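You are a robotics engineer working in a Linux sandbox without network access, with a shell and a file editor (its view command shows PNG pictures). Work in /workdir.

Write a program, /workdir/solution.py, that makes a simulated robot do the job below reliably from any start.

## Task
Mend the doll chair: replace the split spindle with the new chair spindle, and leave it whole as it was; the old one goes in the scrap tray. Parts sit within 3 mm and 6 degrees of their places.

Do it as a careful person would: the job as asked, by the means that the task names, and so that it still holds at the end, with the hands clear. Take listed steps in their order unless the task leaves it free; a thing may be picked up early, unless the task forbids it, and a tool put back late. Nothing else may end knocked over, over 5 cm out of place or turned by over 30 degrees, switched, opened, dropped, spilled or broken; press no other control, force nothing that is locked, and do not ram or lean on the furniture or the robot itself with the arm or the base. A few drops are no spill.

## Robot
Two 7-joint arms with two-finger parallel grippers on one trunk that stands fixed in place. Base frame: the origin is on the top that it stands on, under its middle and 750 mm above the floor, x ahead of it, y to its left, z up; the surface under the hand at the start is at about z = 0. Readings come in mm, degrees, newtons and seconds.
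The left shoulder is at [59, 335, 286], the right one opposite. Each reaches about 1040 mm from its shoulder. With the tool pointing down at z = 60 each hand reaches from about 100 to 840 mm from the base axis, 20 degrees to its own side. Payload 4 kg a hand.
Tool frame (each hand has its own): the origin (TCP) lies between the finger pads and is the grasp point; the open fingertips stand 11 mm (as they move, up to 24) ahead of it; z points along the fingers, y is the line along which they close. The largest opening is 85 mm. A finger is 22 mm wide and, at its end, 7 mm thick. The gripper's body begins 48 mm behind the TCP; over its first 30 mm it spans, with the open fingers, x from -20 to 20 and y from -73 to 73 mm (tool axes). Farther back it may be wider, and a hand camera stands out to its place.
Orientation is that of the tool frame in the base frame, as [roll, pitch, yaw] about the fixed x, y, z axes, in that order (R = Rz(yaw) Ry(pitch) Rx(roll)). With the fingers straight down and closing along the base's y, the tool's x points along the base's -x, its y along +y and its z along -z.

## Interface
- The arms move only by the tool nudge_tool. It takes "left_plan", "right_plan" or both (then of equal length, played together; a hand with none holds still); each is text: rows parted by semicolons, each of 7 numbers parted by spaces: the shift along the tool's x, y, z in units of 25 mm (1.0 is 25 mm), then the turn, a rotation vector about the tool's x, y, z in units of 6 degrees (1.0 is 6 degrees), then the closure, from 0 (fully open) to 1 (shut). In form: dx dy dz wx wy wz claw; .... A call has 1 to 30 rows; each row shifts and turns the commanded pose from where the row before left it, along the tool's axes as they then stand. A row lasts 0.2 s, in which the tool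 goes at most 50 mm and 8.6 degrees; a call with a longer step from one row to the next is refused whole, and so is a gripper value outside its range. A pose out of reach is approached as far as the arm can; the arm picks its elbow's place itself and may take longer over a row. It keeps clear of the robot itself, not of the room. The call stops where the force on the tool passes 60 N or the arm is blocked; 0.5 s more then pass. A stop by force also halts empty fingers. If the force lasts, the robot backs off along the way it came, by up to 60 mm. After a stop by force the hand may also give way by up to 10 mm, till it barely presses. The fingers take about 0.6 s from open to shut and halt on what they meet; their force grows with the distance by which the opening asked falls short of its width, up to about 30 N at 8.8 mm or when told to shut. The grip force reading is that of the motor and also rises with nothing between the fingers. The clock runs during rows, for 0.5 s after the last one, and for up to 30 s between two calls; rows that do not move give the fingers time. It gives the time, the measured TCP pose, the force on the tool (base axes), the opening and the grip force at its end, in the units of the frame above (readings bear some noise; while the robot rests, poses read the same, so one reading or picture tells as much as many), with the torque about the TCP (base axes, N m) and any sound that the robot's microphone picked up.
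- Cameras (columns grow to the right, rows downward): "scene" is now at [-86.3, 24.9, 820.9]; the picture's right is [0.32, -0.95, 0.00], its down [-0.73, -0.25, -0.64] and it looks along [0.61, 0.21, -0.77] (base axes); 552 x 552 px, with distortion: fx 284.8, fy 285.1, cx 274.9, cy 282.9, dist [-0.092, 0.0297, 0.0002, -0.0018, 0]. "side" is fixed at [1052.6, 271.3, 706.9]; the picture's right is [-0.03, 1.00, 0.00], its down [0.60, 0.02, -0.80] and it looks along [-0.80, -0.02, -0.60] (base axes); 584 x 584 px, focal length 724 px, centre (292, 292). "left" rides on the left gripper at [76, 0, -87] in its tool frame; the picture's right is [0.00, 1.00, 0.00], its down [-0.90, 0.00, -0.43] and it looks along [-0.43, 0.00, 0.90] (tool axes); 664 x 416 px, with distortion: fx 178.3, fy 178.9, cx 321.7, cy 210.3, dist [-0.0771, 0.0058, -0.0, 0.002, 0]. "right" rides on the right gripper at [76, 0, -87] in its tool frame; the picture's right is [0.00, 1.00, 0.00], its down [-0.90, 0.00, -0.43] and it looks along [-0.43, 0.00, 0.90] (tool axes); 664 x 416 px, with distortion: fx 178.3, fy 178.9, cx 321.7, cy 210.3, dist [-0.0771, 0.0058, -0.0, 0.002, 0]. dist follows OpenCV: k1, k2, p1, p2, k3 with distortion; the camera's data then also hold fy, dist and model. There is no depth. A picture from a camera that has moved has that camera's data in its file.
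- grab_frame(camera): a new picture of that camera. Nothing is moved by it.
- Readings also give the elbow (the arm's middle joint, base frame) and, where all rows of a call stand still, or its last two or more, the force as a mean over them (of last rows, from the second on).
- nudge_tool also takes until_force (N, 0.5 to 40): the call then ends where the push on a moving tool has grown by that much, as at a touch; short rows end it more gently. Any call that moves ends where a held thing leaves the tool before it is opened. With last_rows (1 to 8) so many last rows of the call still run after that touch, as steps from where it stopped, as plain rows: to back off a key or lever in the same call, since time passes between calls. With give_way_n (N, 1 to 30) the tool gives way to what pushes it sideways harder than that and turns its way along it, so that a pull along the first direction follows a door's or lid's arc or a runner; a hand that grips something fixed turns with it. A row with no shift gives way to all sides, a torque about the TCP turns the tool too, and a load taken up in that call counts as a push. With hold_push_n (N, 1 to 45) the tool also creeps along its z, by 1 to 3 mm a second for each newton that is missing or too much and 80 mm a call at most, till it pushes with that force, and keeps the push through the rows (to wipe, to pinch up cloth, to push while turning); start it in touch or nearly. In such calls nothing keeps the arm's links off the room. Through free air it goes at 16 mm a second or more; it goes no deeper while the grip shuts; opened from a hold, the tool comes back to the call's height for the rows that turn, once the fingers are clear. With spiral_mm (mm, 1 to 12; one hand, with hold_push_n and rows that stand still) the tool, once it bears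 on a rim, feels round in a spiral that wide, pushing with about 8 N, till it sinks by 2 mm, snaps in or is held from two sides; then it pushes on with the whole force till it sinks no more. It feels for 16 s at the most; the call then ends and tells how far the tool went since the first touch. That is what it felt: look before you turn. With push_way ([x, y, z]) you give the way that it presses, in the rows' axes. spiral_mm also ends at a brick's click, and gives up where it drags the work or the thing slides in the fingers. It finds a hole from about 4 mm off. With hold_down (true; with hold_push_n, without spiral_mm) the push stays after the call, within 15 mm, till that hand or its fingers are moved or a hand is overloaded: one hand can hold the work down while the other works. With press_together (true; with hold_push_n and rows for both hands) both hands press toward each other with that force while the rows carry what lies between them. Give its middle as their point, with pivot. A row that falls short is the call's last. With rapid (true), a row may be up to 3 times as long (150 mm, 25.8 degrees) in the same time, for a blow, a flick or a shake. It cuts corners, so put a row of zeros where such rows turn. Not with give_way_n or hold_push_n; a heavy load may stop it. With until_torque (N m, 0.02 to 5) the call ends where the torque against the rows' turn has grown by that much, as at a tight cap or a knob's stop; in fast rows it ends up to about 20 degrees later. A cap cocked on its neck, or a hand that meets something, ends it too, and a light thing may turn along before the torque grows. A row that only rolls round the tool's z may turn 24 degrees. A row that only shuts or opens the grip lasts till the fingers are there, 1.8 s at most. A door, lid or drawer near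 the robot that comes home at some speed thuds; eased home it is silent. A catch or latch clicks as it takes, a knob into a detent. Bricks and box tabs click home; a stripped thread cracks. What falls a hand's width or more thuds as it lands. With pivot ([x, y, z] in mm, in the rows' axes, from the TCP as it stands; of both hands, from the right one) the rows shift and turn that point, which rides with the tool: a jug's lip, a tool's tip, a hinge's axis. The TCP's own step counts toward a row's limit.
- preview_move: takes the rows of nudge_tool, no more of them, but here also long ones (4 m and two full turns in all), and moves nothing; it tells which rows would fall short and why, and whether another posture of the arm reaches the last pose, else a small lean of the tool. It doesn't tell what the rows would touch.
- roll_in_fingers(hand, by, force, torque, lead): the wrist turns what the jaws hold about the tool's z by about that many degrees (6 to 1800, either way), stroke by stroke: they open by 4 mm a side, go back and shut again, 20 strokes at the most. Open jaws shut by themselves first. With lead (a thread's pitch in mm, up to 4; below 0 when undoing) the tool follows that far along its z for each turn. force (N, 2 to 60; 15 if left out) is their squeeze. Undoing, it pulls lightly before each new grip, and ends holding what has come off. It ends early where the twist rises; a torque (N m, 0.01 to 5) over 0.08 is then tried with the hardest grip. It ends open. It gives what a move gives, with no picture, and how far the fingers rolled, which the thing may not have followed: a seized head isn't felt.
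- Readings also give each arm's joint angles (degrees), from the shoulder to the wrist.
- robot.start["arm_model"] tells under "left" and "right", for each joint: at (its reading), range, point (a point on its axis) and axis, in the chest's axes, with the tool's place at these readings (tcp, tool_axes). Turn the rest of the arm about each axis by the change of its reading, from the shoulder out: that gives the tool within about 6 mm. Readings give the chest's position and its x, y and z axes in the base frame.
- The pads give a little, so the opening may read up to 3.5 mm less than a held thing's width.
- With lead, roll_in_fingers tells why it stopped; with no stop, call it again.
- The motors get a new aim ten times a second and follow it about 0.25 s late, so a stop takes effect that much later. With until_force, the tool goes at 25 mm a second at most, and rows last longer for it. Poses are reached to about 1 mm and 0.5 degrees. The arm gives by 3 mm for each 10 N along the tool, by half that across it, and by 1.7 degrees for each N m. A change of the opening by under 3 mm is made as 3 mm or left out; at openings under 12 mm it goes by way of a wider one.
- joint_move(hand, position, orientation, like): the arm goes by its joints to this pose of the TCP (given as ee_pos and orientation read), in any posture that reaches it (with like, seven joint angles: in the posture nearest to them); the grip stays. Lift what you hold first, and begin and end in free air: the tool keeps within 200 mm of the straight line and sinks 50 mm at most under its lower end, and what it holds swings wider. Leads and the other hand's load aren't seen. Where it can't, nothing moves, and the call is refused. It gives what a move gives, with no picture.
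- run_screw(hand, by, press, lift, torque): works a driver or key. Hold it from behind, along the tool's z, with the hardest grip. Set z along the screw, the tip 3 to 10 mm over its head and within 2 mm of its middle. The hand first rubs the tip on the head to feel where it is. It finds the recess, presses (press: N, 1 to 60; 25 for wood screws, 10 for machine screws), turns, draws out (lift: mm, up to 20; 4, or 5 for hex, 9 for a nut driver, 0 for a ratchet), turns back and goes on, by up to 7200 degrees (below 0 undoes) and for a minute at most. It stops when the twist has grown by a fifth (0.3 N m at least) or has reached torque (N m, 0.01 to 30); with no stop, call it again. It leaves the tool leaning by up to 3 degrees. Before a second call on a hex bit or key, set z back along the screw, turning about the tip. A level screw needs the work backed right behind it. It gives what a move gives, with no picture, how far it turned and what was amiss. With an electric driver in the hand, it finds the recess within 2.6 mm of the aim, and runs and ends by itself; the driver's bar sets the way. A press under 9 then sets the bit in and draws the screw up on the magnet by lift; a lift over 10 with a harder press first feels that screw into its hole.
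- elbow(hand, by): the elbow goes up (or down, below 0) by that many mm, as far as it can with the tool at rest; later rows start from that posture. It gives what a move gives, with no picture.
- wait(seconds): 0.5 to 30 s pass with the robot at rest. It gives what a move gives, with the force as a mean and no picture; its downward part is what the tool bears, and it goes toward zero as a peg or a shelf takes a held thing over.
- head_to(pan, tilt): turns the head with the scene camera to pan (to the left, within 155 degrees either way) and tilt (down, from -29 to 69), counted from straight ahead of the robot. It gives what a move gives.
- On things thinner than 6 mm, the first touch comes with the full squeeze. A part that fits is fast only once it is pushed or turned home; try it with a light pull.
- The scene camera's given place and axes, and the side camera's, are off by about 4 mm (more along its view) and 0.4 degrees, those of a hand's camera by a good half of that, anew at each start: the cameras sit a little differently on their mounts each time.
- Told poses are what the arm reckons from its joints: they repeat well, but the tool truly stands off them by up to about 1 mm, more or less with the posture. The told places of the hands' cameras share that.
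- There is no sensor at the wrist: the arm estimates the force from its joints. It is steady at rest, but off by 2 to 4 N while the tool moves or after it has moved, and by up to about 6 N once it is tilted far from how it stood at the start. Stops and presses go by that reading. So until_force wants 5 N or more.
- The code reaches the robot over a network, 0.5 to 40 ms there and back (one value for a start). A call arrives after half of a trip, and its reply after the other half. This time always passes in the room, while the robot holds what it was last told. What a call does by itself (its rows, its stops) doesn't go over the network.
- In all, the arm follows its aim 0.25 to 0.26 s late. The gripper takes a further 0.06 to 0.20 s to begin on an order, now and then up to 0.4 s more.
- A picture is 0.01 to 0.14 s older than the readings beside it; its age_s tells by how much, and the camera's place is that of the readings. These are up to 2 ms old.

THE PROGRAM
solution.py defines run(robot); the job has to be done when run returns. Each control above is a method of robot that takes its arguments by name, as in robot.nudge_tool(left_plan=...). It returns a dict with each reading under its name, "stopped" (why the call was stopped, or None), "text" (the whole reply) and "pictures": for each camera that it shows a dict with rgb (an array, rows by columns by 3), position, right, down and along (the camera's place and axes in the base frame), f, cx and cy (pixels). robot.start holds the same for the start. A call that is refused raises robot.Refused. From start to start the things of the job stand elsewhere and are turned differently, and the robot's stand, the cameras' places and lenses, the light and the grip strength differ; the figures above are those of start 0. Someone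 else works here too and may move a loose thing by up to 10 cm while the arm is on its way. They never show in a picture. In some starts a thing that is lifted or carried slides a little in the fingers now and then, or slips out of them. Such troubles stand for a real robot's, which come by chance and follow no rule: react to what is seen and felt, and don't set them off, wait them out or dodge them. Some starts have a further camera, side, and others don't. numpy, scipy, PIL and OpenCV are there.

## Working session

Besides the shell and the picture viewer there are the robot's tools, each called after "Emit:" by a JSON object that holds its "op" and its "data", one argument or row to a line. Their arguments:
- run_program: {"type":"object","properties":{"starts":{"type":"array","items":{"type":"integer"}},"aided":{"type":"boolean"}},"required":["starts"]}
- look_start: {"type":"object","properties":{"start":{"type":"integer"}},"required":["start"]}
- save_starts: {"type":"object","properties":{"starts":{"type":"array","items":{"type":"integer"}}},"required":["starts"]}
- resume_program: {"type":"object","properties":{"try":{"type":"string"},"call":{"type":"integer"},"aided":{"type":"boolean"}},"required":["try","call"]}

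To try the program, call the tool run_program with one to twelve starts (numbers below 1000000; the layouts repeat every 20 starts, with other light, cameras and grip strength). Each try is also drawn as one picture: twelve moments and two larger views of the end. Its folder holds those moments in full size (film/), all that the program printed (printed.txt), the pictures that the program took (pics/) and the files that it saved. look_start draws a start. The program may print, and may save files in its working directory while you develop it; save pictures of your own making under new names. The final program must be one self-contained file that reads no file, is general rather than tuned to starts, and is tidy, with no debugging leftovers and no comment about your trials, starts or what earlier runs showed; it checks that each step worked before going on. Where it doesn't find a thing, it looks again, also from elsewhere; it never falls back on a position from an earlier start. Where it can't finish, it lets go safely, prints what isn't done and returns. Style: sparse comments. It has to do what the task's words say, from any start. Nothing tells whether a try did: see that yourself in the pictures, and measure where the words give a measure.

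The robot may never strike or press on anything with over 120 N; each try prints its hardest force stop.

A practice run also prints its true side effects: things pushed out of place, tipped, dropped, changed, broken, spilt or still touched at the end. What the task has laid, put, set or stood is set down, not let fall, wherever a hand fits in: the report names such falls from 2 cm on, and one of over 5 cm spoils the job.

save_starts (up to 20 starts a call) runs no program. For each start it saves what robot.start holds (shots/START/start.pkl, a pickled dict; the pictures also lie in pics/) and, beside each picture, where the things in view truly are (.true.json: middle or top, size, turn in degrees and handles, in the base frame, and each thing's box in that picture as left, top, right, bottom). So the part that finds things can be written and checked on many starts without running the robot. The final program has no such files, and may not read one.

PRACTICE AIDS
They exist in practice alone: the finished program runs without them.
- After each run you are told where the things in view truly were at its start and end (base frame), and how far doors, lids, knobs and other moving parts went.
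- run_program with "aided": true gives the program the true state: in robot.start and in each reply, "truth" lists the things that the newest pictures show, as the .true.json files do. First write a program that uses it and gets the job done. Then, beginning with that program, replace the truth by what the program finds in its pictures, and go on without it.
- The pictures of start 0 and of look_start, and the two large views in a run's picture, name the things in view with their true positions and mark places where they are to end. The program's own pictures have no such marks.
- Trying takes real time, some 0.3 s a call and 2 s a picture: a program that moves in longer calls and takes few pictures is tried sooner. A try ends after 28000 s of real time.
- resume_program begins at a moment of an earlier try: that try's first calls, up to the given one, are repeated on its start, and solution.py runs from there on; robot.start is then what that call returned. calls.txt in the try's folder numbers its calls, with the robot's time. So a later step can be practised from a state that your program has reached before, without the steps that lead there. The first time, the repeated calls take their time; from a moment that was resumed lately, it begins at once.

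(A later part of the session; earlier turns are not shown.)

```bash
cd /workdir/dev; ls; wc -l [0-9]*.py; cat mk.sh; cat 10_geometry.py
```

```text
10_geometry.py
20_vision.py
30_motion.py
40_plan.py
50_scene.py
60_job.py
90_dev.py
95_x.py
a1.py
a2.py
a3.py
a4.py
a5.py
a6.py
a7.py
a8.py
a9.py
b1.py
c1.py
c2.py
colours.pkl
d1.py
d2.py
d3.py
d4.py
data.py
e1.py
f1.py
f2.py
g1.py
g2.py
g3.py
g4.py
g5.py
g6.py
g7.py
h1.py
h2.py
h2b.py
h3.py
h4.py
h5.py
h6.py
lib.py
mk.sh
mont.py
o0.txt
o1.txt
old
old_vision.txt
overlay.py
p1.py
p2.py
p3.py
p4.py
p5.py
p6.py
p7.py
p8.py
probe_lib.py
q.py
rect.py
slips.py
slips2.py
sm.py
sub.py
sup2.py
t1.py
t2.py
t3.py
t4.py
t5.py
v1.py
v2.py
  202 10_geometry.py
  277 20_vision.py
  261 30_motion.py
  113 40_plan.py
  307 50_scene.py
  324 60_job.py
   99 90_dev.py
    1 95_x.py
 1584 total
#!/bin/bash
# mk.sh [extra files]: no args -> final program
cd /workdir/dev; cat 10_geometry.py 20_vision.py 30_motion.py 40_plan.py 50_scene.py 60_job.py "$@" > ../solution.py; python3 -m py_compile ../solution.py && rm -rf ../__pycache__
"""Mend the doll chair: swap its split spindle for the new one and put it together again.

The left hand does the work and measures with its camera; the right hand holds the chair
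down while the snap-fit finials are pulled off. Lengths are in mm, angles in degrees.
"""
import contextlib
import functools
import itertools
import re
from dataclasses import dataclass

import cv2
import numpy as np
from scipy.spatial.distance import cdist
from scipy.spatial.transform import Rotation

UP = np.array([0.0, 0.0, 1.0])


def spin(axis, degrees):
    return Rotation.from_euler(axis, degrees, degrees=True).as_matrix()


def wrap(degrees, period=360.0):
    return (degrees + period / 2) % period - period / 2


def bearing(vector):
    return float(np.degrees(np.arctan2(vector[1], vector[0])))


def flat(degrees):
    return np.array([np.cos(np.radians(degrees)), np.sin(np.radians(degrees)), 0.0])


def norm(vectors):
    return np.linalg.norm(vectors, axis=-1)


def angle(first, second):
    return float(np.degrees(np.arctan2(norm(np.cross(first, second)), first @ second)))


class Pose:
    """A rigid frame. pose @ other chains frames, pose(points) maps points out of it."""

    def __init__(self, p=(0, 0, 0), R=None):
        self.p = np.array(p, float)
        self.R = np.eye(3) if R is None else np.array(R, float)

    def __matmul__(self, other):
        return Pose(self(other.p), self.R @ other.R)

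    def __call__(self, points):
        return np.asarray(points, float) @ self.R.T + self.p

    def inv(self):
        return Pose(-self.p @ self.R, self.R.T)

    def moved(self, shift):
        return Pose(self.p + shift, self.R)

    def stepped(self, six):
        """Shifted and turned in its own axes."""
        return self @ Pose(six[:3], Rotation.from_rotvec(six[3:], degrees=True).as_matrix())

    def gap(self, other):
        """Distance and angle to another frame."""
        turn = Rotation.from_matrix(self.R.T @ other.R).magnitude()
        return float(norm(self.p - other.p)), float(np.degrees(turn))

    @property
    def yaw(self):
        return bearing(self.R[:, 0])

    @property
    def lean(self):
        return angle(self.R[:, 2], UP * np.sign(self.R[2, 2] + 1e-9))


def upright(x, y, z=0.0, yaw=0.0):
    return Pose([x, y, z], spin("z", yaw))


def chain(start, end, radius):
    """Spheres (x, y, z, radius) along a line."""
    count = int(norm(np.subtract(end, start)) / radius) + 2
    return np.c_[np.linspace(start, end, count), np.full(count, radius)]


def placed(pose, balls):
    return np.c_[pose(balls[:, :3]), balls[:, 3]]


def clearance(balls, others):
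    """How far a set of spheres, or each of a stack of sets, keeps from others."""
    gaps = (cdist(balls[..., :3].reshape(-1, 3), others[:, :3]) - others[:, 3]).min(1)
    return np.min(gaps.reshape(balls.shape[:-1]) - balls[..., 3], -1)


class Shape:
    """A solid of stacked rings: round ones (z, radius) or square ones (z, half x, half y)."""

    def __init__(self, colour, rings, wall=0.0):
        self.colour, self.wall = colour, wall
        self.rings = rings = np.array(rings, float)
        self.round = rings.shape[1] == 2
        if self.round:
            outline = np.array([flat(a)[:2] for a in range(0, 360, 15)])
        else:
            outline = np.array([[1, 1], [-1, 1], [-1, -1], [1, -1]])
        self.half = np.r_[np.broadcast_to(rings[:, 1:].max(0), 2), np.abs(rings[:, 0]).max()]
        grid = np.array([np.c_[outline * ring[1:], np.full(len(outline), ring[0])] for ring in rings])
        ahead = np.roll(grid, -1, 1)
        sides = np.cross(ahead[:-1] - grid[:-1], grid[1:] - grid[:-1])
        cap = np.broadcast_to(UP, (1, len(outline), 3))
        faces = np.concatenate([-cap, sides, cap])

        def joined(around, along):
            return np.concatenate([around.reshape(-1, 3), along.reshape(-1, 3)])

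        self.starts, self.ends = joined(grid, grid[:-1]), joined(ahead, grid[1:])
        self.faces = joined(faces[:-1], sides), joined(faces[1:], np.roll(sides, 1, 1))

    def distance(self, points, hollow=True):
        """About how far points are from the surface; below 0 inside."""
        x, y, z = np.moveaxis(points, -1, 0)
        wide, long = (np.interp(z, self.rings[:, 0], self.rings[:, k]) for k in (1, -1))
        sides = [np.hypot(x, y) - wide] if self.round else [np.abs(x) - wide, np.abs(y) - long]
        over = np.stack([*sides, np.abs(z) - self.half[2]], -1)
        distance = norm(np.maximum(over, 0)) + np.minimum(over.max(-1), 0)
        if self.wall and hollow:
            return np.maximum(distance, np.minimum(-np.maximum(*sides), z + self.half[2]) - self.wall)
        return distance

    def balls(self):
        """Spheres along the longest axis."""
        radius = self.half.min() * (1 if self.round else 1.5)
        end = np.eye(3)[np.argmax(self.half)] * (self.half.max() - radius / 2)
        return chain(-end, end, radius)

    def outline(self, eye, spacing):
        """Points on the silhouette seen from eye, their tangents and outward directions."""
        ray = eye - self.starts
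        first, second = (np.sum(normal * ray, 1) > 0 for normal in self.faces)
        edges = np.flatnonzero(first != second)
        spans = (self.ends - self.starts)[edges]
        seen = np.cumsum(norm(np.cross(spans, ray[edges])) / norm(ray[edges]) ** 2)
        marks = np.arange(spacing / 2, seen[-1], spacing)
        where = np.interp(marks, np.r_[0, seen], np.arange(len(seen) + 1))
        index = where.astype(int)
        outward = sum(f[edges] / norm(f[edges])[:, None] for f in self.faces)
        points = self.starts[edges][index] + (where - index)[:, None] * spans[index]
        return points, (spans / norm(spans)[:, None])[index], outward[index]


def mirrored(rings):
    return [(-z, *size) for z, *size in reversed(rings)] + list(rings)


SPINDLE_RINGS = mirrored([(8, 7), (39, 4.7), (45, 6), (51, 6), (51.1, 3.6), (56, 3.6), (63, 1.7)])
SPINDLE = Shape("maple", SPINDLE_RINGS)
SPLIT = Shape("split", SPINDLE_RINGS)
FINIAL = Shape("walnut", [(-11.5, 10.2), (3.6, 10.5), (11.5, 4.8)])
RAIL = Shape("cherry", mirrored([(13, 78, 10)]))
SEAT = Shape("maple", mirrored([(5.5, 78, 70), (7.5, 76, 68)]))
POST = Shape("maple", [(-70, 8), (-38, 9.5), (32, 8), (32.1, 4.5), (66, 4.5), (70, 2.5)])
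LEGS = Shape("maple", mirrored([(44, 78, 70)]))
TRAY = Shape("red", mirrored([(13.5, 42.5, 82.5), (15, 41, 81)]), wall=5)
HOLDER = Shape("oak", mirrored([(8.5, 26, 26), (10, 24.5, 24.5)]))
HOLDER_TOP = Shape("oak", mirrored([(0.2, 25.4, 25.4)]))
BOTTLE = [(Shape("amber", mirrored([(8, 17)])), upright(0, 0, 8)),
          (Shape("maple", mirrored([(14, 17.5)])), upright(0, 0, 30)),
          (Shape("amber", [(-14, 17), (0, 17), (14, 8)]), upright(0, 0, 58)),
          (Shape("black", mirrored([(8, 10.5)])), upright(0, 0, 81))]


class Thing:
    """Shapes fixed to one frame, which may ride on another thing or in a hand."""

    def __init__(self, name, *pieces):
        self.name = name
        self.pieces = [piece if isinstance(piece, tuple) else (piece, Pose()) for piece in pieces]
        self.shape = self.pieces[0][0]
        self.carrier, self.local, self.lost = None, Pose(), True
        self.likely, self.sure = 0.2, 0.28  # the support that shows it where expected, and at a new place

    @property
    def pose(self):
        return self.carrier.pose @ self.local if self.carrier else self.local

    def put(self, pose, carrier=None):
        self.carrier, self.local = carrier, carrier.pose.inv() @ pose if carrier else pose

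    def rides(self, other):
        return self is other or (isinstance(self.carrier, Thing) and self.carrier.rides(other))

    def bodies(self):
        return [(shape, self.pose @ place) for shape, place in self.pieces]

    def variants(self, pose):
        return [pose]
```

```bash
cd /workdir/dev; cat 20_vision.py 30_motion.py
```

```text
MIX = np.array([[1, -1.45, 0.45], [0, 1, -1], [1 / 3, 1 / 3, 1 / 3]])
COLOURS = {  # against the table, logarithmic: redness and yellowness, their spreads, range of lightness
    "maple": ([-0.03, 0.05], [0.03, 0.09], [0.2, 1.0]),
    "split": ([0.03, 0.0], [0.05, 0.08], [-0.7, -0.15]),
    "walnut": ([0.09, 0.05], [0.045, 0.08], [-1.1, -0.25]),
    "cherry": ([0.17, 0.12], [0.045, 0.08], [-0.3, 0.3]),
    "oak": ([0.02, 0.16], [0.03, 0.05], [0.0, 0.45]),
    "amber": ([0.16, 0.24], [0.06, 0.1], [-1.1, -0.45]),
    "black": ([-0.02, -0.13], [0.03, 0.06], [-0.9, -0.2]),
    "red": ([0.65, -0.02], [0.2, 0.12], [-1.0, 0.0]),
}


def lattice(middle, reach, step):
    line = np.arange(-(reach // step), reach // step + 1) * step
    return np.stack(np.meshgrid(middle[0] + line, middle[1] + line, [0.0]), -1)[:, :, 0]


def fingertip(opening):
    """How far the fingertips stand ahead of the TCP."""
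    return float(np.interp(opening, [0, 21, 43, 65, 85], [24.4, 24.0, 22.0, 17.5, 11.0]))


def in_gripper(points, opening):
    """Which points, in tool axes, lie in the fingers, their links or the gripper's body."""
    x, y, z = np.abs(points[..., 0]), np.abs(points[..., 1]), points[..., 2]
    tip, gap = fingertip(opening), opening / 2
    pads = (z < tip + 2) & (x < 13) & (y > gap - 0.5) & (y < gap + 10 + 0.4 * (tip - z))
    links = (z < tip - 30) & (x < 21) & (y < 78) & (y > np.interp(z, [-48, tip - 30], [5, gap]))
    body = ((z < -46) & (x < 22) & (y < 75)) | ((z < -70) & (np.hypot(x, y) < 42))
    return (z > -150) & (pads | links | body)


class View:
    """One picture with its camera, and what of the robot stands in its way."""

    def __init__(self, picture, grip=None, balls=(), mount=None):
        self.rgb = picture["rgb"].astype(np.float32) + 12
        axes = np.column_stack([picture["right"], picture["down"], picture["along"]])
        self.told = Pose(picture["position"], Rotation.from_matrix(axes).as_matrix())
        self.camera = self.told @ (mount or Pose())
        self.focal = np.array([picture["f"], picture.get("fy", picture["f"])])
        self.centre = np.array([picture["cx"], picture["cy"]]) - 0.5
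        self.dist = picture.get("dist", np.zeros(5))
        self.grip, self.balls = grip, np.reshape(balls, (-1, 4))
        self.tone = np.log(cv2.GaussianBlur(self.rgb, (0, 0), 0.6))
        self.ceiling = np.percentile(self.tone, 99.9, (0, 1))
        self.table = None

    def balance(self, table, bodies):
        """Take the table's colour as the reference, given what it was before, if known."""
        spots = lattice(self.camera(300 * UP), 200 if table is None else 400, 12).reshape(-1, 3)
        tones = self.sample(self.tone, self.project(spots[self.sees(spots, bodies)]))
        if table is not None:
            tones = tones[norm((tones - table) @ MIX[:2].T * [2, 1]) < 0.08]
        self.table = np.linalg.solve(MIX, np.median(tones @ MIX.T, 0)) if len(tones) > 30 else table

    def likeness(self, pixels, colour):
        """How like a colour the pixels are. A channel near saturation may truly be higher."""
        hue, spread, lightness = COLOURS[colour]
        tones = self.sample(self.tone, pixels)
        ideal = self.table + np.linalg.solve(MIX, [*hue, 0])
        room = np.interp(tones - self.ceiling, [-0.3, -0.12, -0.02], [0, 0.08, 0.5])
        misses = (np.clip(ideal + (tones - ideal)[..., 2:], tones, tones + room) - ideal) @ MIX.T
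        misses[..., 2] -= np.clip(misses[..., 2], *lightness)
        return np.exp(-norm(misses / [*spread, 0.14]) ** 2 / 4)

    def match(self, points, colour):
        return self.likeness(self.project(points), colour)

    def project(self, points):
        local = self.camera.inv()(points)
        x, y = np.moveaxis(local[..., :2] / np.maximum(local[..., 2:], 1.0), -1, 0)
        k1, k2, p1, p2, k3 = self.dist
        r = np.minimum(x * x + y * y, 8.0)
        scale = 1 + r * (k1 + r * (k2 + r * k3))
        bent = [x * scale + 2 * p1 * x * y + p2 * (r + 2 * x * x),
                y * scale + 2 * p2 * x * y + p1 * (r + 2 * y * y)]
        return np.stack(bent, -1) * self.focal + self.centre

    @staticmethod
    def sample(image, pixels):
        grid = np.resize(pixels, (pixels.size // 512 + 1, 256, 2)).astype(np.float32)
        found = cv2.remap(image, grid, None, cv2.INTER_LINEAR, borderMode=cv2.BORDER_REPLICATE)
        return found.reshape(-1, 3)[:pixels.size // 2].reshape(*pixels.shape[:-1], 3)

    def sees(self, points, bodies=(), margin=-0.25):
        """Which points are in the picture, with neither the robot nor one of bodies before them."""
        pixels = self.project(points)
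        seen = np.all((pixels > 3) & (pixels < np.array(self.rgb.shape[1::-1]) - 4), -1)
        rays = points - self.camera.p
        depth = norm(rays)
        rays = rays / depth[:, None]
        seen &= rays @ self.camera.R[:, 2] > 0.4
        for *centre, radius in self.balls:
            reach = centre - self.camera.p
            nearest = np.clip(rays @ reach, 0, depth)
            seen &= norm(nearest[:, None] * rays - reach) > radius
        if self.grip:
            tool, opening = self.grip
            some = np.flatnonzero(seen & (pixels[:, 1] > self.centre[1]))
            steps = np.minimum(np.arange(30.0, 175.0, 5.0), depth[some, None])
            path = tool.inv()(self.camera.p + steps[..., None] * rays[some, None])
            seen[some] = ~in_gripper(path, opening).any(1)
        for shape, pose in bodies:
            reach = pose.p - self.camera.p
            some = np.flatnonzero(seen & (norm(np.cross(rays, reach)) < norm(shape.half) + margin + 1))
            steps = (rays[some] @ reach)[:, None] + np.linspace(-1, 1, 64) * norm(shape.half)
            steps = np.minimum(steps, depth[some, None] - 1)
            path = pose.inv()(self.camera.p + steps[..., None] * rays[some, None])
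            seen[some] = shape.distance(path).min(1, initial=np.inf) > margin
        return seen

    def outline(self, bodies, index):
        """A body's visible silhouette: its points and their outward normals in the picture."""
        shape, pose = bodies[index]
        local, tangents, outward = shape.outline(pose.inv()(self.camera.p), 1.5 / self.focal[0])
        points = pose(local)
        pixels = self.project(points)
        along = self.project(pose(local + 0.1 * tangents)) - pixels
        normals = along[:, ::-1] * [1, -1] / (norm(along)[:, None] + 1e-9)
        away = self.project(pose(local + 0.1 * outward)) - pixels
        normals *= np.sign(np.sum(normals * away, 1))[:, None]
        seen = self.sees(points, bodies)
        return points[seen], normals[seen]

    def shaded(self, points):
        """Which points lie between the fingers, where it is too dark to tell colours."""
        tool, opening = self.grip
        x, y, z = tool.inv()(points).T
        return (np.abs(x) < 25) & (np.abs(y) < opening / 2 + 2) & (z < fingertip(opening) - 8)

    def edges(self, points, normals, colour, reach):
        """How many pixels along each normal a body of that colour ends, and how sure that is."""
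        pixels = self.project(points)
        steps = np.arange(-reach - 1.5, reach + 1.6, 0.5)
        lines = pixels[:, None] + steps[:, None] * normals[:, None]
        beside = 0.8 * normals[:, None, ::-1] * [1, -1]
        profile = sum(self.sample(self.rgb, lines + k * beside) for k in (-1, 0, 1)) / 3
        profile = profile / np.exp(self.table) @ MIX.T * [3, 1, 1]
        rise = norm(profile[:, 3:] + profile[:, 2:-1] - profile[:, 1:-2] - profile[:, :-3]) / 2
        rise = (rise[:, 1:] + rise[:, :-1]) / 2
        before, at, after = rise[:, :-2], rise[:, 1:-1], rise[:, 2:]
        like = self.likeness(lines, colour)
        inner, outer = like[:, :-6], like[:, 6:]
        sure = ((at >= before) & (at > after)) * at ** 2 / (at ** 2 + 0.07 ** 2)
        sure *= np.maximum((0.15 + 0.85 * inner) * np.clip(0.6 + inner - outer, 0.1, 1),
                           0.6 * self.shaded(points)[:, None])
        shifts = steps[3:-3] + 0.25 * (after - before) / np.maximum(2 * at - before - after, 1e-6)
        best = np.arange(len(pixels)), np.argmax(sure * np.exp(-(steps[3:-3] / reach) ** 2), 1)
        return np.clip(shifts[best], -reach, reach), sure[best]

    def pulls(self, points, normals):
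        """Pixels gained along each normal for a millimetre along each base axis."""
        here = self.project(points)
        return np.stack([np.sum((self.project(points + axis / 10) - here) * normals, 1) * 10
                         for axis in np.eye(3)], 1)


class Change:
    """Two pictures from one place, which match a colour only where they differ for no known reason."""

    def __init__(self, new, old, old_bodies, moved):
        self.new, self.old, self.old_bodies, self.moved = new, old, old_bodies, moved

    def sees(self, points, bodies):
        return (self.new.sees(points, bodies) & self.old.sees(points, self.old_bodies)
                & self.new.sees(points, self.moved, margin=5))

    def match(self, points, colour):
        new, old = (view.sample(view.tone, view.project(points)) - view.table for view in (self.new, self.old))
        change = norm((new - old) @ MIX.T * [3, 1, 1]) ** 2
        for shape, pose in self.moved:
            change *= np.clip(shape.distance(pose.inv()(points)) / 20, 0, 1) ** 2  # its shadow
        return change / (change + 0.15 ** 2) * (0.4 + 0.6 * self.new.match(points, colour))


def sliding(pose, spread):
    """The six spreads of a thing that may slide and turn on a level top."""
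    return np.r_[np.hypot(*pose.R[:2]) * spread, np.abs(pose.R[2]) * spread / 2]


def levers(frame, points, pulls):
    return np.c_[pulls @ frame.R, np.radians(np.cross(points - frame.p, pulls)) @ frame.R]


def evidence(view, things, chosen, reach):
    """For each chosen thing's shapes: outline points, their normals, the edges' offsets and weights."""
    owners = [thing for thing in things for _ in thing.pieces]
    bodies = [body for thing in things for body in thing.bodies()]
    for index, owner in enumerate(owners):
        if any(owner.rides(thing) for thing in chosen):
            points, normals = view.outline(bodies, index)
            if len(points):
                yield owner, points, normals, *view.edges(points, normals, bodies[index][0].colour, reach)


def fit(views, things, free, reaches=(3, 2, 1.5), mount_spread=np.zeros(6)):
    """Move the free things (each with its six spreads) and the camera's mount onto the edges seen.

    Blur makes an outline look a little wider or narrower, which is solved for as well.
    """
    spread = np.concatenate([*free.values(), mount_spread, np.full(len(free), 0.3)])
    total, kept = np.zeros(len(spread)), 6 * len(free) + 6
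    for reach in reaches:
        rows, misses, weights = [], [], []
        for view in views:
            for owner, points, normals, shifts, sure in evidence(view, things, free, reach):
                pulls = view.pulls(points, normals)
                rows.append(np.hstack([*(levers(thing.pose, points, pulls) * owner.rides(thing) for thing in free),
                                       -levers(view.camera, points, pulls),
                                       np.tile([owner is thing for thing in free], (len(points), 1))]))
                misses.append(shifts)
                weights.append(sure)
        if not rows:
            return
        rows, misses, weights = np.vstack(rows) * spread, np.concatenate(misses), np.concatenate(weights)
        step = np.zeros(len(spread))
        for scale in np.geomspace(reach, 0.3 + reach / 8, 6):
            trust = weights / (1 + ((misses - rows @ step) / scale) ** 2) ** 2
            step = np.linalg.solve(rows.T @ (trust[:, None] * rows) + np.eye(len(spread)),
                                   rows.T @ (trust * misses) - total)
        total[:kept] += step[:kept]
        *moves, remount = (step * spread)[:kept].reshape(-1, 6)
        for thing, move in zip(free, moves):
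            thing.local = thing.local.stepped(move)
        for view in views:
            view.camera = view.camera.stepped(remount)


def support(views, things, thing):
    """How well the pictures bear out a thing's outline, from 0 to 1, on its worst side."""
    weights, ways = [np.zeros(0)], [np.zeros((0, 2))]
    for view in views:
        for _, points, normals, shifts, sure in evidence(view, things, [thing], 1.5):
            weights.append(sure * np.exp(-shifts ** 2 / 1.5))
            ways.append(view.pulls(points, normals)[:, :2])
    weights, ways = np.concatenate(weights), np.vstack(ways)
    facing = (ways @ np.array([flat(a)[:2] for a in range(0, 180, 15)]).T / norm(ways)[:, None]) ** 4
    mean = weights.sum() / (len(weights) + 6)
    return float(np.min((weights @ facing + 6 * mean) / (facing.sum(0) + 6)))


def sweep(views, bodies, others, middle, reach, step, count):
    """The likeliest places for bodies that keep their heights and turn about z, each with its contrast."""
    grid = lattice(middle, reach, step)
    size = max(norm(pose.p[:2]) + norm(shape.half) for shape, pose in bodies) + 10
    patch = lattice([0, 0], size, step)
    cuts = [(shape, pose, round(pose(along * UP)[2], 1)) for shape, pose in bodies
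            for along in ((-40, 0, 40) if 45 < pose.lean < 85 else [0])]
    layers = {}
    for colour, height in {(shape.colour, height) for shape, _, height in cuts}:
        spots = (grid + height * UP).reshape(-1, 3)
        total, seen = np.zeros(len(spots)), np.zeros(len(spots))
        for view in views:
            some = view.sees(spots, others)
            total[some] += view.match(spots[some], colour)
            seen += some
        layers[colour, height] = (total / (seen + 0.2)).reshape(grid.shape[:2]).astype(np.float32)
    scores, yaws = [], np.arange(0, 360, np.clip(np.degrees(1.5 * step / size), 4, 15))
    for yaw in yaws:
        kernels, weights = dict.fromkeys(layers, 0.0), []
        for shape, pose, height in cuts:
            local = (upright(0, 0, 0, yaw) @ pose).inv()(patch + height * UP)
            distance = shape.distance(local, hollow=False)
            core, rim = distance < 0, (distance > 3) & (distance < 10)
            weights.append(np.sqrt(core.sum()))
            kernels[shape.colour, height] += weights[-1] * (core / core.sum() - 0.7 * rim / rim.sum())
        scores.append(sum(cv2.filter2D(layers[key], -1, kernel) for key, kernel in kernels.items()) / sum(weights))
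    scores, found = np.array(scores), []
    for _ in range(count):
        turn, row, column = np.unravel_index(np.argmax(scores), scores.shape)
        found.append((scores[turn, row, column], upright(*grid[row, column, :2], 0, yaws[turn])))
        scores[:, norm(grid - grid[row, column]) < 15] = -np.inf
    return found


SHOULDERS = {"left": np.array([59.0, 335.0, 286.0]), "right": np.array([59.0, -335.0, 286.0])}
UPPER_ARM, FOREARM, HAND, WIDEST, MOST_ROLL = 420.0, 314.0, 310.0, 85.3, 155.0
CLUTTER = 110.0  # ways keep above this where they can, for whatever else stands on the table


class Trouble(Exception):
    """A step went wrong; the job goes on from what is seen next."""


class Bump(Trouble):
    """An arm ran into something."""
    weight = 5


class NotFound(Trouble):
    """A whole search was in vain."""
    weight = 4


class NoWay(Trouble):
    """An arm can't get somewhere, and has not tried to."""


def aimed(heading, tilt=0.0, roll=0.0):
    """Tool axes whose fingers lean by tilt toward heading; roll 0 has the camera on that side."""
    return spin("z", heading) @ spin("y", 180 - tilt) @ spin("z", 180 + roll)


def backed(tool, distance):
    return tool @ Pose(-distance * UP)


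@functools.cache
def hand_balls(opening):
    """Spheres, in tool axes, round the hand from its wrist to just short of the fingertips."""
    balls = [chain([0, 0, -95], [0, 0, -135], 41), chain([0, 0, -170], [0, 0, -HAND], 50),
             chain([0, -25, -68], [0, 25, -68], 22), chain([45, 0, -112], [82, 0, -98], 23),
             chain([50, -25, -160], [50, 25, -160], 30), chain([-41, 0, -92], [-41, 0, -112], 16)]
    for side in (-1, 1):
        root = [0, side * (opening / 2 + 12), fingertip(opening) - 45]
        balls += [chain([0, side * (opening / 2 + 3), fingertip(opening) - 25], root, 12),
                  chain(root, [0, side * (54 + opening / 12), -62], 14)]
    return np.vstack(balls)


def finger_ends(opening):
    """Points on the edges of both fingers' ends, as spheres of no size."""
    return np.array([[x, side * (opening / 2 + y), fingertip(opening) - back, 0] for x in (-11, 0, 11)
                     for side in (-1, 1) for y, back in ((0, 0), (7, 0), (0, 12), (10, 12))])


def cheapest_way(tolls, first, last):
    """The cells of a grid from first to last that cost least, or None."""
    steps = {step: np.hypot(*step) for step in itertools.product((-1, 0, 1), repeat=2) if any(step)}
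    tolls = np.pad(tolls, 1, constant_values=np.inf)
    costs, way = np.full(tolls.shape, np.inf), [np.add(first, 1)]
    costs[tuple(np.add(last, 1))] = 0
    for _ in range(2 * sum(tolls.shape)):
        costs = np.min([costs] + [np.roll(costs, step, (0, 1)) + tolls * far for step, far in steps.items()], 0)
    if np.isinf(costs[tuple(way[0])]):
        return None
    while costs[here := tuple(way[-1])]:
        way.append(way[-1] + min(steps, key=lambda step: costs[tuple(way[-1] + step)] + tolls[here] * steps[step]))
    return [tuple(cell - 1) for cell in way]


class Arm:
    def __init__(self, robot, side, readings):
        self.robot, self.side, self.readings = robot, side, readings
        self.shoulder = SHOULDERS[side]
        self.aim, self.claw, self.heard = self.pose, 0.0, []

    @property
    def pose(self):
        turn = Rotation.from_euler("xyz", self.readings[self.side + "_orientation"], degrees=True)
        return Pose(self.readings[self.side + "_ee_pos"], turn.as_matrix())

    @property
    def opening(self):
        return self.readings[self.side + "_grip_width"]

    @property
    def force(self):
        return np.array(self.readings[self.side + "_force"])

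    def heading(self, point):
        return bearing(point - self.shoulder)

    def joints(self, pose):
        """Elbow and wrist for a tool pose, taking the elbow at its highest."""
        wrist = pose(-HAND * UP)
        span = norm(wrist - self.shoulder)
        way = (wrist - self.shoulder) / span
        along = min((UPPER_ARM ** 2 - FOREARM ** 2 + span ** 2) / (2 * span), UPPER_ARM)
        rise = (UP - way[2] * way) / np.sqrt(1 - way[2] ** 2)
        return self.shoulder + along * way + np.sqrt(UPPER_ARM ** 2 - along ** 2) * rise, wrist

    def posture(self, pose):
        """The seven joint angles that go with joints()."""
        elbow, wrist = self.joints(pose)
        heading = self.heading(wrist)
        upper, fore = (bearing([link[2], link @ flat(heading)]) for link in (elbow - self.shoulder, wrist - elbow))
        hand = (spin("z", heading) @ spin("y", fore)).T @ pose.R @ spin("z", 180)
        fifth = wrap(bearing(hand[:, 2]), 180)
        hand = spin("z", -fifth) @ hand
        sixth, seventh = bearing(hand[[2, 0], 2]), bearing(hand[1, [1, 0]])
        mirror = np.sign(self.shoulder[1])
        return [-heading * mirror, upper, 0.0, fore - upper, fifth * mirror, sixth, seventh * mirror]

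    def roll(self, pose):
        """About the last joint's angle, which cannot pass 180."""
        x, y, _ = flat(self.heading(pose(-HAND * UP)) + 90) @ pose.R
        return bearing([-y, -x])

    def slack(self, pose):
        """How far a pose is inside the arm's range; a degree counts as a millimetre."""
        elbow, wrist = self.joints(pose)
        span = wrist - self.shoulder
        bend = np.degrees(np.arccos(np.clip(pose.R[:, 2] @ (wrist - elbow) / FOREARM, -1, 1)))
        return min(725 - norm(span), norm(span) - 255, norm(span[:2]) - 110, 115 - bend,
                   MOST_ROLL - abs(self.roll(pose)))

    def within_reach(self, pose, heights):
        """The pose with those axes, at one of those heights, that is nearest and in easy reach."""
        outward = flat(self.heading(pose(-HAND * UP)))
        spots = [Pose([*(pose.p + shift * outward)[:2], z], pose.R) for z in heights for shift in range(-300, 301, 20)]
        return max(spots, key=lambda spot: 10 * min(self.slack(spot), 8) + min(self.slack(spot), 30)
                   - norm((spot.p - pose.p)[:2]) / 5 + spot.p[2] / 2)

    def balls(self, pose=None, opening=None):
        """Spheres round the whole arm, as it stands or as it would for a tool pose."""
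        elbow, wrist = self.joints(pose or self.pose)
        if pose is None:
            pose, opening, elbow = self.pose, self.opening, self.readings[self.side + "_elbow"]
        return np.vstack([placed(pose, hand_balls(round(opening))), chain(wrist, elbow, 52),
                          chain(elbow, self.shoulder, 58),
                          chain(self.shoulder, self.shoulder * [1, 1, 0], 58)])

    def route(self, start, goal, stride=40.0, turn=8.4):
        """Poses along the straight line, rolling the way round that the last joint allows."""
        rolled = self.roll(start)
        if abs(rolled) > MOST_ROLL:
            rolled += 360 * round((self.readings[self.side + "_joint angles"][6] * np.sign(self.shoulder[1]) - rolled) / 360)
        axis = np.cross(start.R[:, 2], goal.R[:, 2])
        swing = axis / (norm(axis) + 1e-12) * angle(start.R[:, 2], goal.R[:, 2])
        twist = bearing(((Rotation.from_rotvec(swing, degrees=True).as_matrix() @ start.R).T @ goal.R)[:, 0])
        if abs(twist) > 10:
            twist += 360 * round((self.roll(goal) - rolled - twist) / 360)
        count = int(max(norm(goal.p - start.p) / stride, np.hypot(norm(swing), twist) / turn)) + 1
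        shares = np.linspace(0, 1, count + 1)[:, None]
        swings, twists = (Rotation.from_rotvec(shares * way, degrees=True).as_matrix() for way in (swing, twist * UP))
        return [Pose(start.p + share * (goal.p - start.p), axes) for share, axes in zip(shares, swings @ start.R @ twists)]

    def plan(self, poses):
        rows = []
        for here, there in itertools.pairwise(poses):
            step = here.inv() @ there
            turn = Rotation.from_matrix(step.R).as_rotvec(degrees=True)
            rows.append(" ".join(f"{value:.4f}" for value in (*step.p / 25, *turn / 6, self.claw)))
        return {self.side + "_plan": ";".join(rows)}

    def can_pass(self, *stops):
        poses = [self.aim]
        for stop in stops:
            poses += self.route(poses[-1], stop, 100, 25)[1:]
        return "fall short" not in self.robot.preview_move(**self.plan(poses[:31]))["text"]

    def play(self, poses, **options):
        """Run through the poses. Tells whether the arm was stopped on the way."""
        for first in range(0, len(poses) - 1, 30):
            if self.note(self.robot.nudge_tool(**self.plan(poses[first:first + 31]), **options), bool(options)):
                return True
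        self.aim = poses[-1]
        return False

    def note(self, reply, feeling=False):
        """Take in a move's reply. Tells whether it ended at a touch."""
        self.readings.update(reply)
        self.heard += re.findall(r"\b(?:pop|snap)\b", "".join(re.findall(r"heard:.*", reply["text"])))
        if not reply["stopped"] and "as far as the arm can" not in reply["text"]:
            return False
        self.aim = self.pose
        if not reply["stopped"]:
            raise Trouble(f"the {self.side} arm does not reach that far")
        if "left the tool" in reply["text"]:
            raise Trouble(f"the {self.side} hand lost its hold")
        if not feeling:
            raise Bump(f"the {self.side} arm was stopped")
        return True

    def relax(self):
        """Count the next rows from where the hand is, if that is not where it was told to be."""
        distance, turn = self.aim.gap(self.pose)
        if distance > 1.5 or turn > 0.6:
            self.aim = self.pose

    def move(self, goal, stride=40.0):
        """Go through free air."""
        self.relax()
        self.strain(goal, stride)

    def strain(self, goal, stride):
        """Shift the aim, even though the hand may be held back."""
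        self.play(self.route(self.aim, goal, stride))

    def travel(self, goal, room, cargo):
        """Go to goal along the straight line, at heights that are clear and within reach."""
        self.relax()
        start, body = self.aim, np.vstack([hand_balls(round(self.opening)), cargo])
        if max(start.gap(goal)) < 8:
            return self.move(goal, 20.0)
        low, high = sorted([start.p[2], goal.p[2]])
        levels = np.r_[np.linspace(low, high, int((high - low) / 15) + 2), np.arange(high + 15, 500, 15)]
        line = self.route(start.moved(-start.p[2] * UP), goal.moved(-goal.p[2] * UP), 15)
        poses = [[pose.moved(level * UP) for level in levels] for pose in line]
        balls = np.array([[placed(pose, body) for pose in column] for column in poses])
        free = np.array([room(column) for column in balls])
        slack = np.array([[self.slack(pose) for pose in column] for column in poses])
        ends = [(column, np.argmin(np.abs(levels - pose.p[2]))) for column, pose in ((0, start), (len(line) - 1, goal))]
        tolls = 1 + np.maximum(5 - free / 5, 0) ** 2 + np.maximum(2 - slack / 5, 0) ** 2
        tolls += 10 * (np.min(balls[..., 2] - balls[..., 3], -1) < CLUTTER)
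        for margin in free - 2, slack:
            tolls[margin < min(0, *(margin[end] - 1 for end in ends))] = np.inf
        way = cheapest_way(tolls, *ends)
        if way is None:
            raise NoWay(f"the {self.side} hand has no free way")
        rows = [start]
        for count, cell in enumerate(way[1:], 1):
            if count % 2 == 0 or free[cell] < 30 or cell == way[-1]:
                rows += self.route(rows[-1], poses[cell[0]][cell[1]], np.clip(free[cell], 8, 45))[1:]
        self.play(rows)

    def swing(self, goal):
        """Go by the joints, which keeps the shoulder from winding up as the tool's lean changes."""
        orientation = Rotation.from_matrix(goal.R).as_euler("xyz", degrees=True)
        with contextlib.suppress(self.robot.Refused):
            self.note(self.robot.joint_move(hand=self.side, position=goal.p.tolist(), orientation=orientation.tolist(),
                                            like=np.array(self.posture(goal)).tolist()))
            self.aim = goal

    def settle(self, goal, within=0.5):
        """Go there and make up for the joints' friction."""
        self.move(goal, 20.0)
        for _ in range(3):
            distance, turn = self.pose.gap(goal)
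            if distance < within and turn < 0.3:
                break
            self.aim = self.pose
            self.move(goal)

    def feel(self, goal, force, stride):
        """Go toward goal till something is met. Tells whether it was."""
        return self.play(self.route(self.aim, goal, stride), until_force=force)

    def grip(self, opening):
        claw = float(np.clip(1 - opening / WIDEST, 0, 1))
        if claw != self.claw:
            self.claw = claw
            self.play([self.aim] * 2)
```

```bash
cd /workdir/dev; cat 40_plan.py
```

```text
SEAT_TOP, RAIL_TOP, CHAIR_TOP, TRAY_FLOOR = 103.0, 231.0, 254.0, 5.0
BACK = 46.0  # how far short of a grasp the hand stops to look
ALL_ROUND = [spin("z", yaw) for yaw in range(0, 360, 15)]
PECKS = sorted(itertools.product((0, 2.2, -2.2, 4.4, -4.4), (0, 2, -2)), key=lambda peck: np.hypot(*peck))


@dataclass(eq=False)
class Site:
    """A place for a part, in the frame of the thing that bears it."""
    carrier: Thing
    point: tuple
    stances: list
    depth: float = 0.0  # how far the part slides in or on
    tolerance: tuple = (4, 4, 6)
    hover: float = 14.0

    def pose(self, stance=None):
        return self.carrier.pose @ Pose(self.point, self.stances[0] if stance is None else stance)

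    def holds(self, pose):
        local = self.carrier.pose.inv() @ pose
        return (np.all(np.abs(local.p - self.point) < self.tolerance)
                and abs(angle(local.R[:, 2], UP) - angle(self.stances[0][:, 2], UP)) < 25)


class Part(Thing):
    """A loose part. Its grasps are tool poses in its own frame, each with how poor a hold it is."""

    def __init__(self, name, shape, width, opening, grasps, origin, home, park):
        super().__init__(name, shape)
        self.width, self.opening, self.grasps = width, opening, grasps
        self.sites = self.origin, self.home, self.park = origin, home, park
        self.site, self.carrier, self.local, self.lost = origin, origin.carrier, Pose(origin.point), False
        self.fast, self.slid, self.misses, self.failed_grips = False, False, 0, []
        self.slim = shape in (SPINDLE, SPLIT)
        self.rise = max(site.depth for site in self.sites) + 14

    def stances(self):
        """The frames that describe it equally well as it is now, each with y level."""
        pose = self.pose
        if not self.shape.round:
            return [pose]
        if pose.lean < 30:
            return [pose @ Pose(R=turn) for turn in ALL_ROUND]
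        level = spin("z", bearing(UP @ pose.R))
        ends = [np.eye(3)] + [spin("y", 180)] * (self.shape is not FINIAL)
        return [pose @ Pose(R=level @ end @ spin("z", turn)) for end in ends for turn in (0, 180)]

    def variants(self, pose):
        """A pose, and those near it that a fit would not reach from it."""
        turns = [spin("z", turn) for turn in range(0, 360, 45)]
        if self.shape is FINIAL and pose.lean > 45:
            return [Pose(pose.p, turn @ pose.R) for turn in turns]
        if self.slim and pose.lean < 45:
            return [pose] + [pose @ Pose(-58 * UP, turn @ spin("y", 8)) @ Pose(58 * UP) for turn in turns]
        return [pose @ Pose(along * UP) for along in (range(-18, 19, 6) if self.slim else [0])]

    def rests(self, floor):
        """The ways in which it may come to rest on a level top."""
        if not self.shape.round:
            return [upright(0, 0, floor + self.shape.half[2])]
        lying = Pose((floor + self.shape.half[0]) * UP, spin("y", 90))
        if self.slim:
            return [lying] + [Pose((floor + 2 + 1.1 * prop) * UP, spin("y", 90 - prop)) for prop in (13, 24)]
        return [lying, upright(0, 0, floor + self.shape.half[2])]


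def grasp_list(height, *grasps):
    """From (pitch, where the gripped point lies across and ahead in the tool, flaw), both ways round."""
    found = []
    for (pitch, across, ahead, flaw), sign in itertools.product(grasps, (1, -1)):
        axes = aimed(0, sign * pitch) if pitch else aimed(90 - 90 * sign)
        found.append((Pose(height * UP - axes @ [sign * across, 0, ahead], axes), flaw))
    return found


FINIAL_GRASPS = grasp_list(0, (0, 0, 15.5, 0), (45, 0, 21.5, 40))
RAIL_GRASPS = grasp_list(0, (0, 0, 18, 0))
NEW_GRASPS = grasp_list(48, (0, 0, 8, 0), (45, 7, 20, 40))
SPLIT_GRASPS = grasp_list(48, (55, 0, 14, 0), (47, 0, 14, 3), (40, 0, 14, 6), (33, 0, 14, 9), (90, 0, 19.5, 45))
SPLIT_GRASPS += grasp_list(0, (90, 0, 19.5, 30))


def plan_hold(left, right, chair, room, finials):
    """Poses for the right hand to press the chair down, best first, with stances to take the finials in."""
    grips = [[(stance, np.vstack([left.balls(tool, 40), left.balls(backed(tool, BACK), 40)]))
              for stance in finial.stances()[::3] if left.slack(tool := stance @ FINIAL_GRASPS[0][0]) > 12]
             for finial in finials]
    corners, found = finger_ends(0)[:, :3], []
    spots = [(-45, SEAT_TOP), (-58, SEAT_TOP), (-72, SEAT_TOP), (-85, SEAT_TOP), (0, RAIL_TOP)]
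    for (v, z), swing, tilt, roll in itertools.product(
            spots, range(-60, 61, 10), (35, 45, 55, 65), range(-120, 121, 30)):
        spot = chair([0, v, z])
        axes = aimed(right.heading(spot) + swing, tilt, roll)
        reach = corners @ axes.T
        tool = Pose(spot - reach[reach[:, 2] < reach[:, 2].min() + 1].mean(0), axes)
        slack = right.slack(tool)
        if slack < 5 or not all(grips):
            continue
        hand = placed(tool, hand_balls(0))
        free = room(hand[hand[:, 3] > 12])
        if free < 6 or room(hand) < 0:
            continue
        balls = right.balls(tool, 0)
        chosen = [max(((clearance(balls, near), grip) for grip, near in side), key=lambda pair: pair[0])
                  for side in grips]
        apart = min(gap for gap, _ in chosen)
        lever = min(v + 100, 50)
        score = min(free, 20) + min(apart, 40) + min(slack, 40) / 2 + 0.6 * lever - abs(tilt - 45) / 5 - abs(swing) / 10
        found.append((score, tool, [grip for _, grip in chosen]))
    return [entry[1:] for entry in sorted(found, key=lambda entry: -entry[0])]
```

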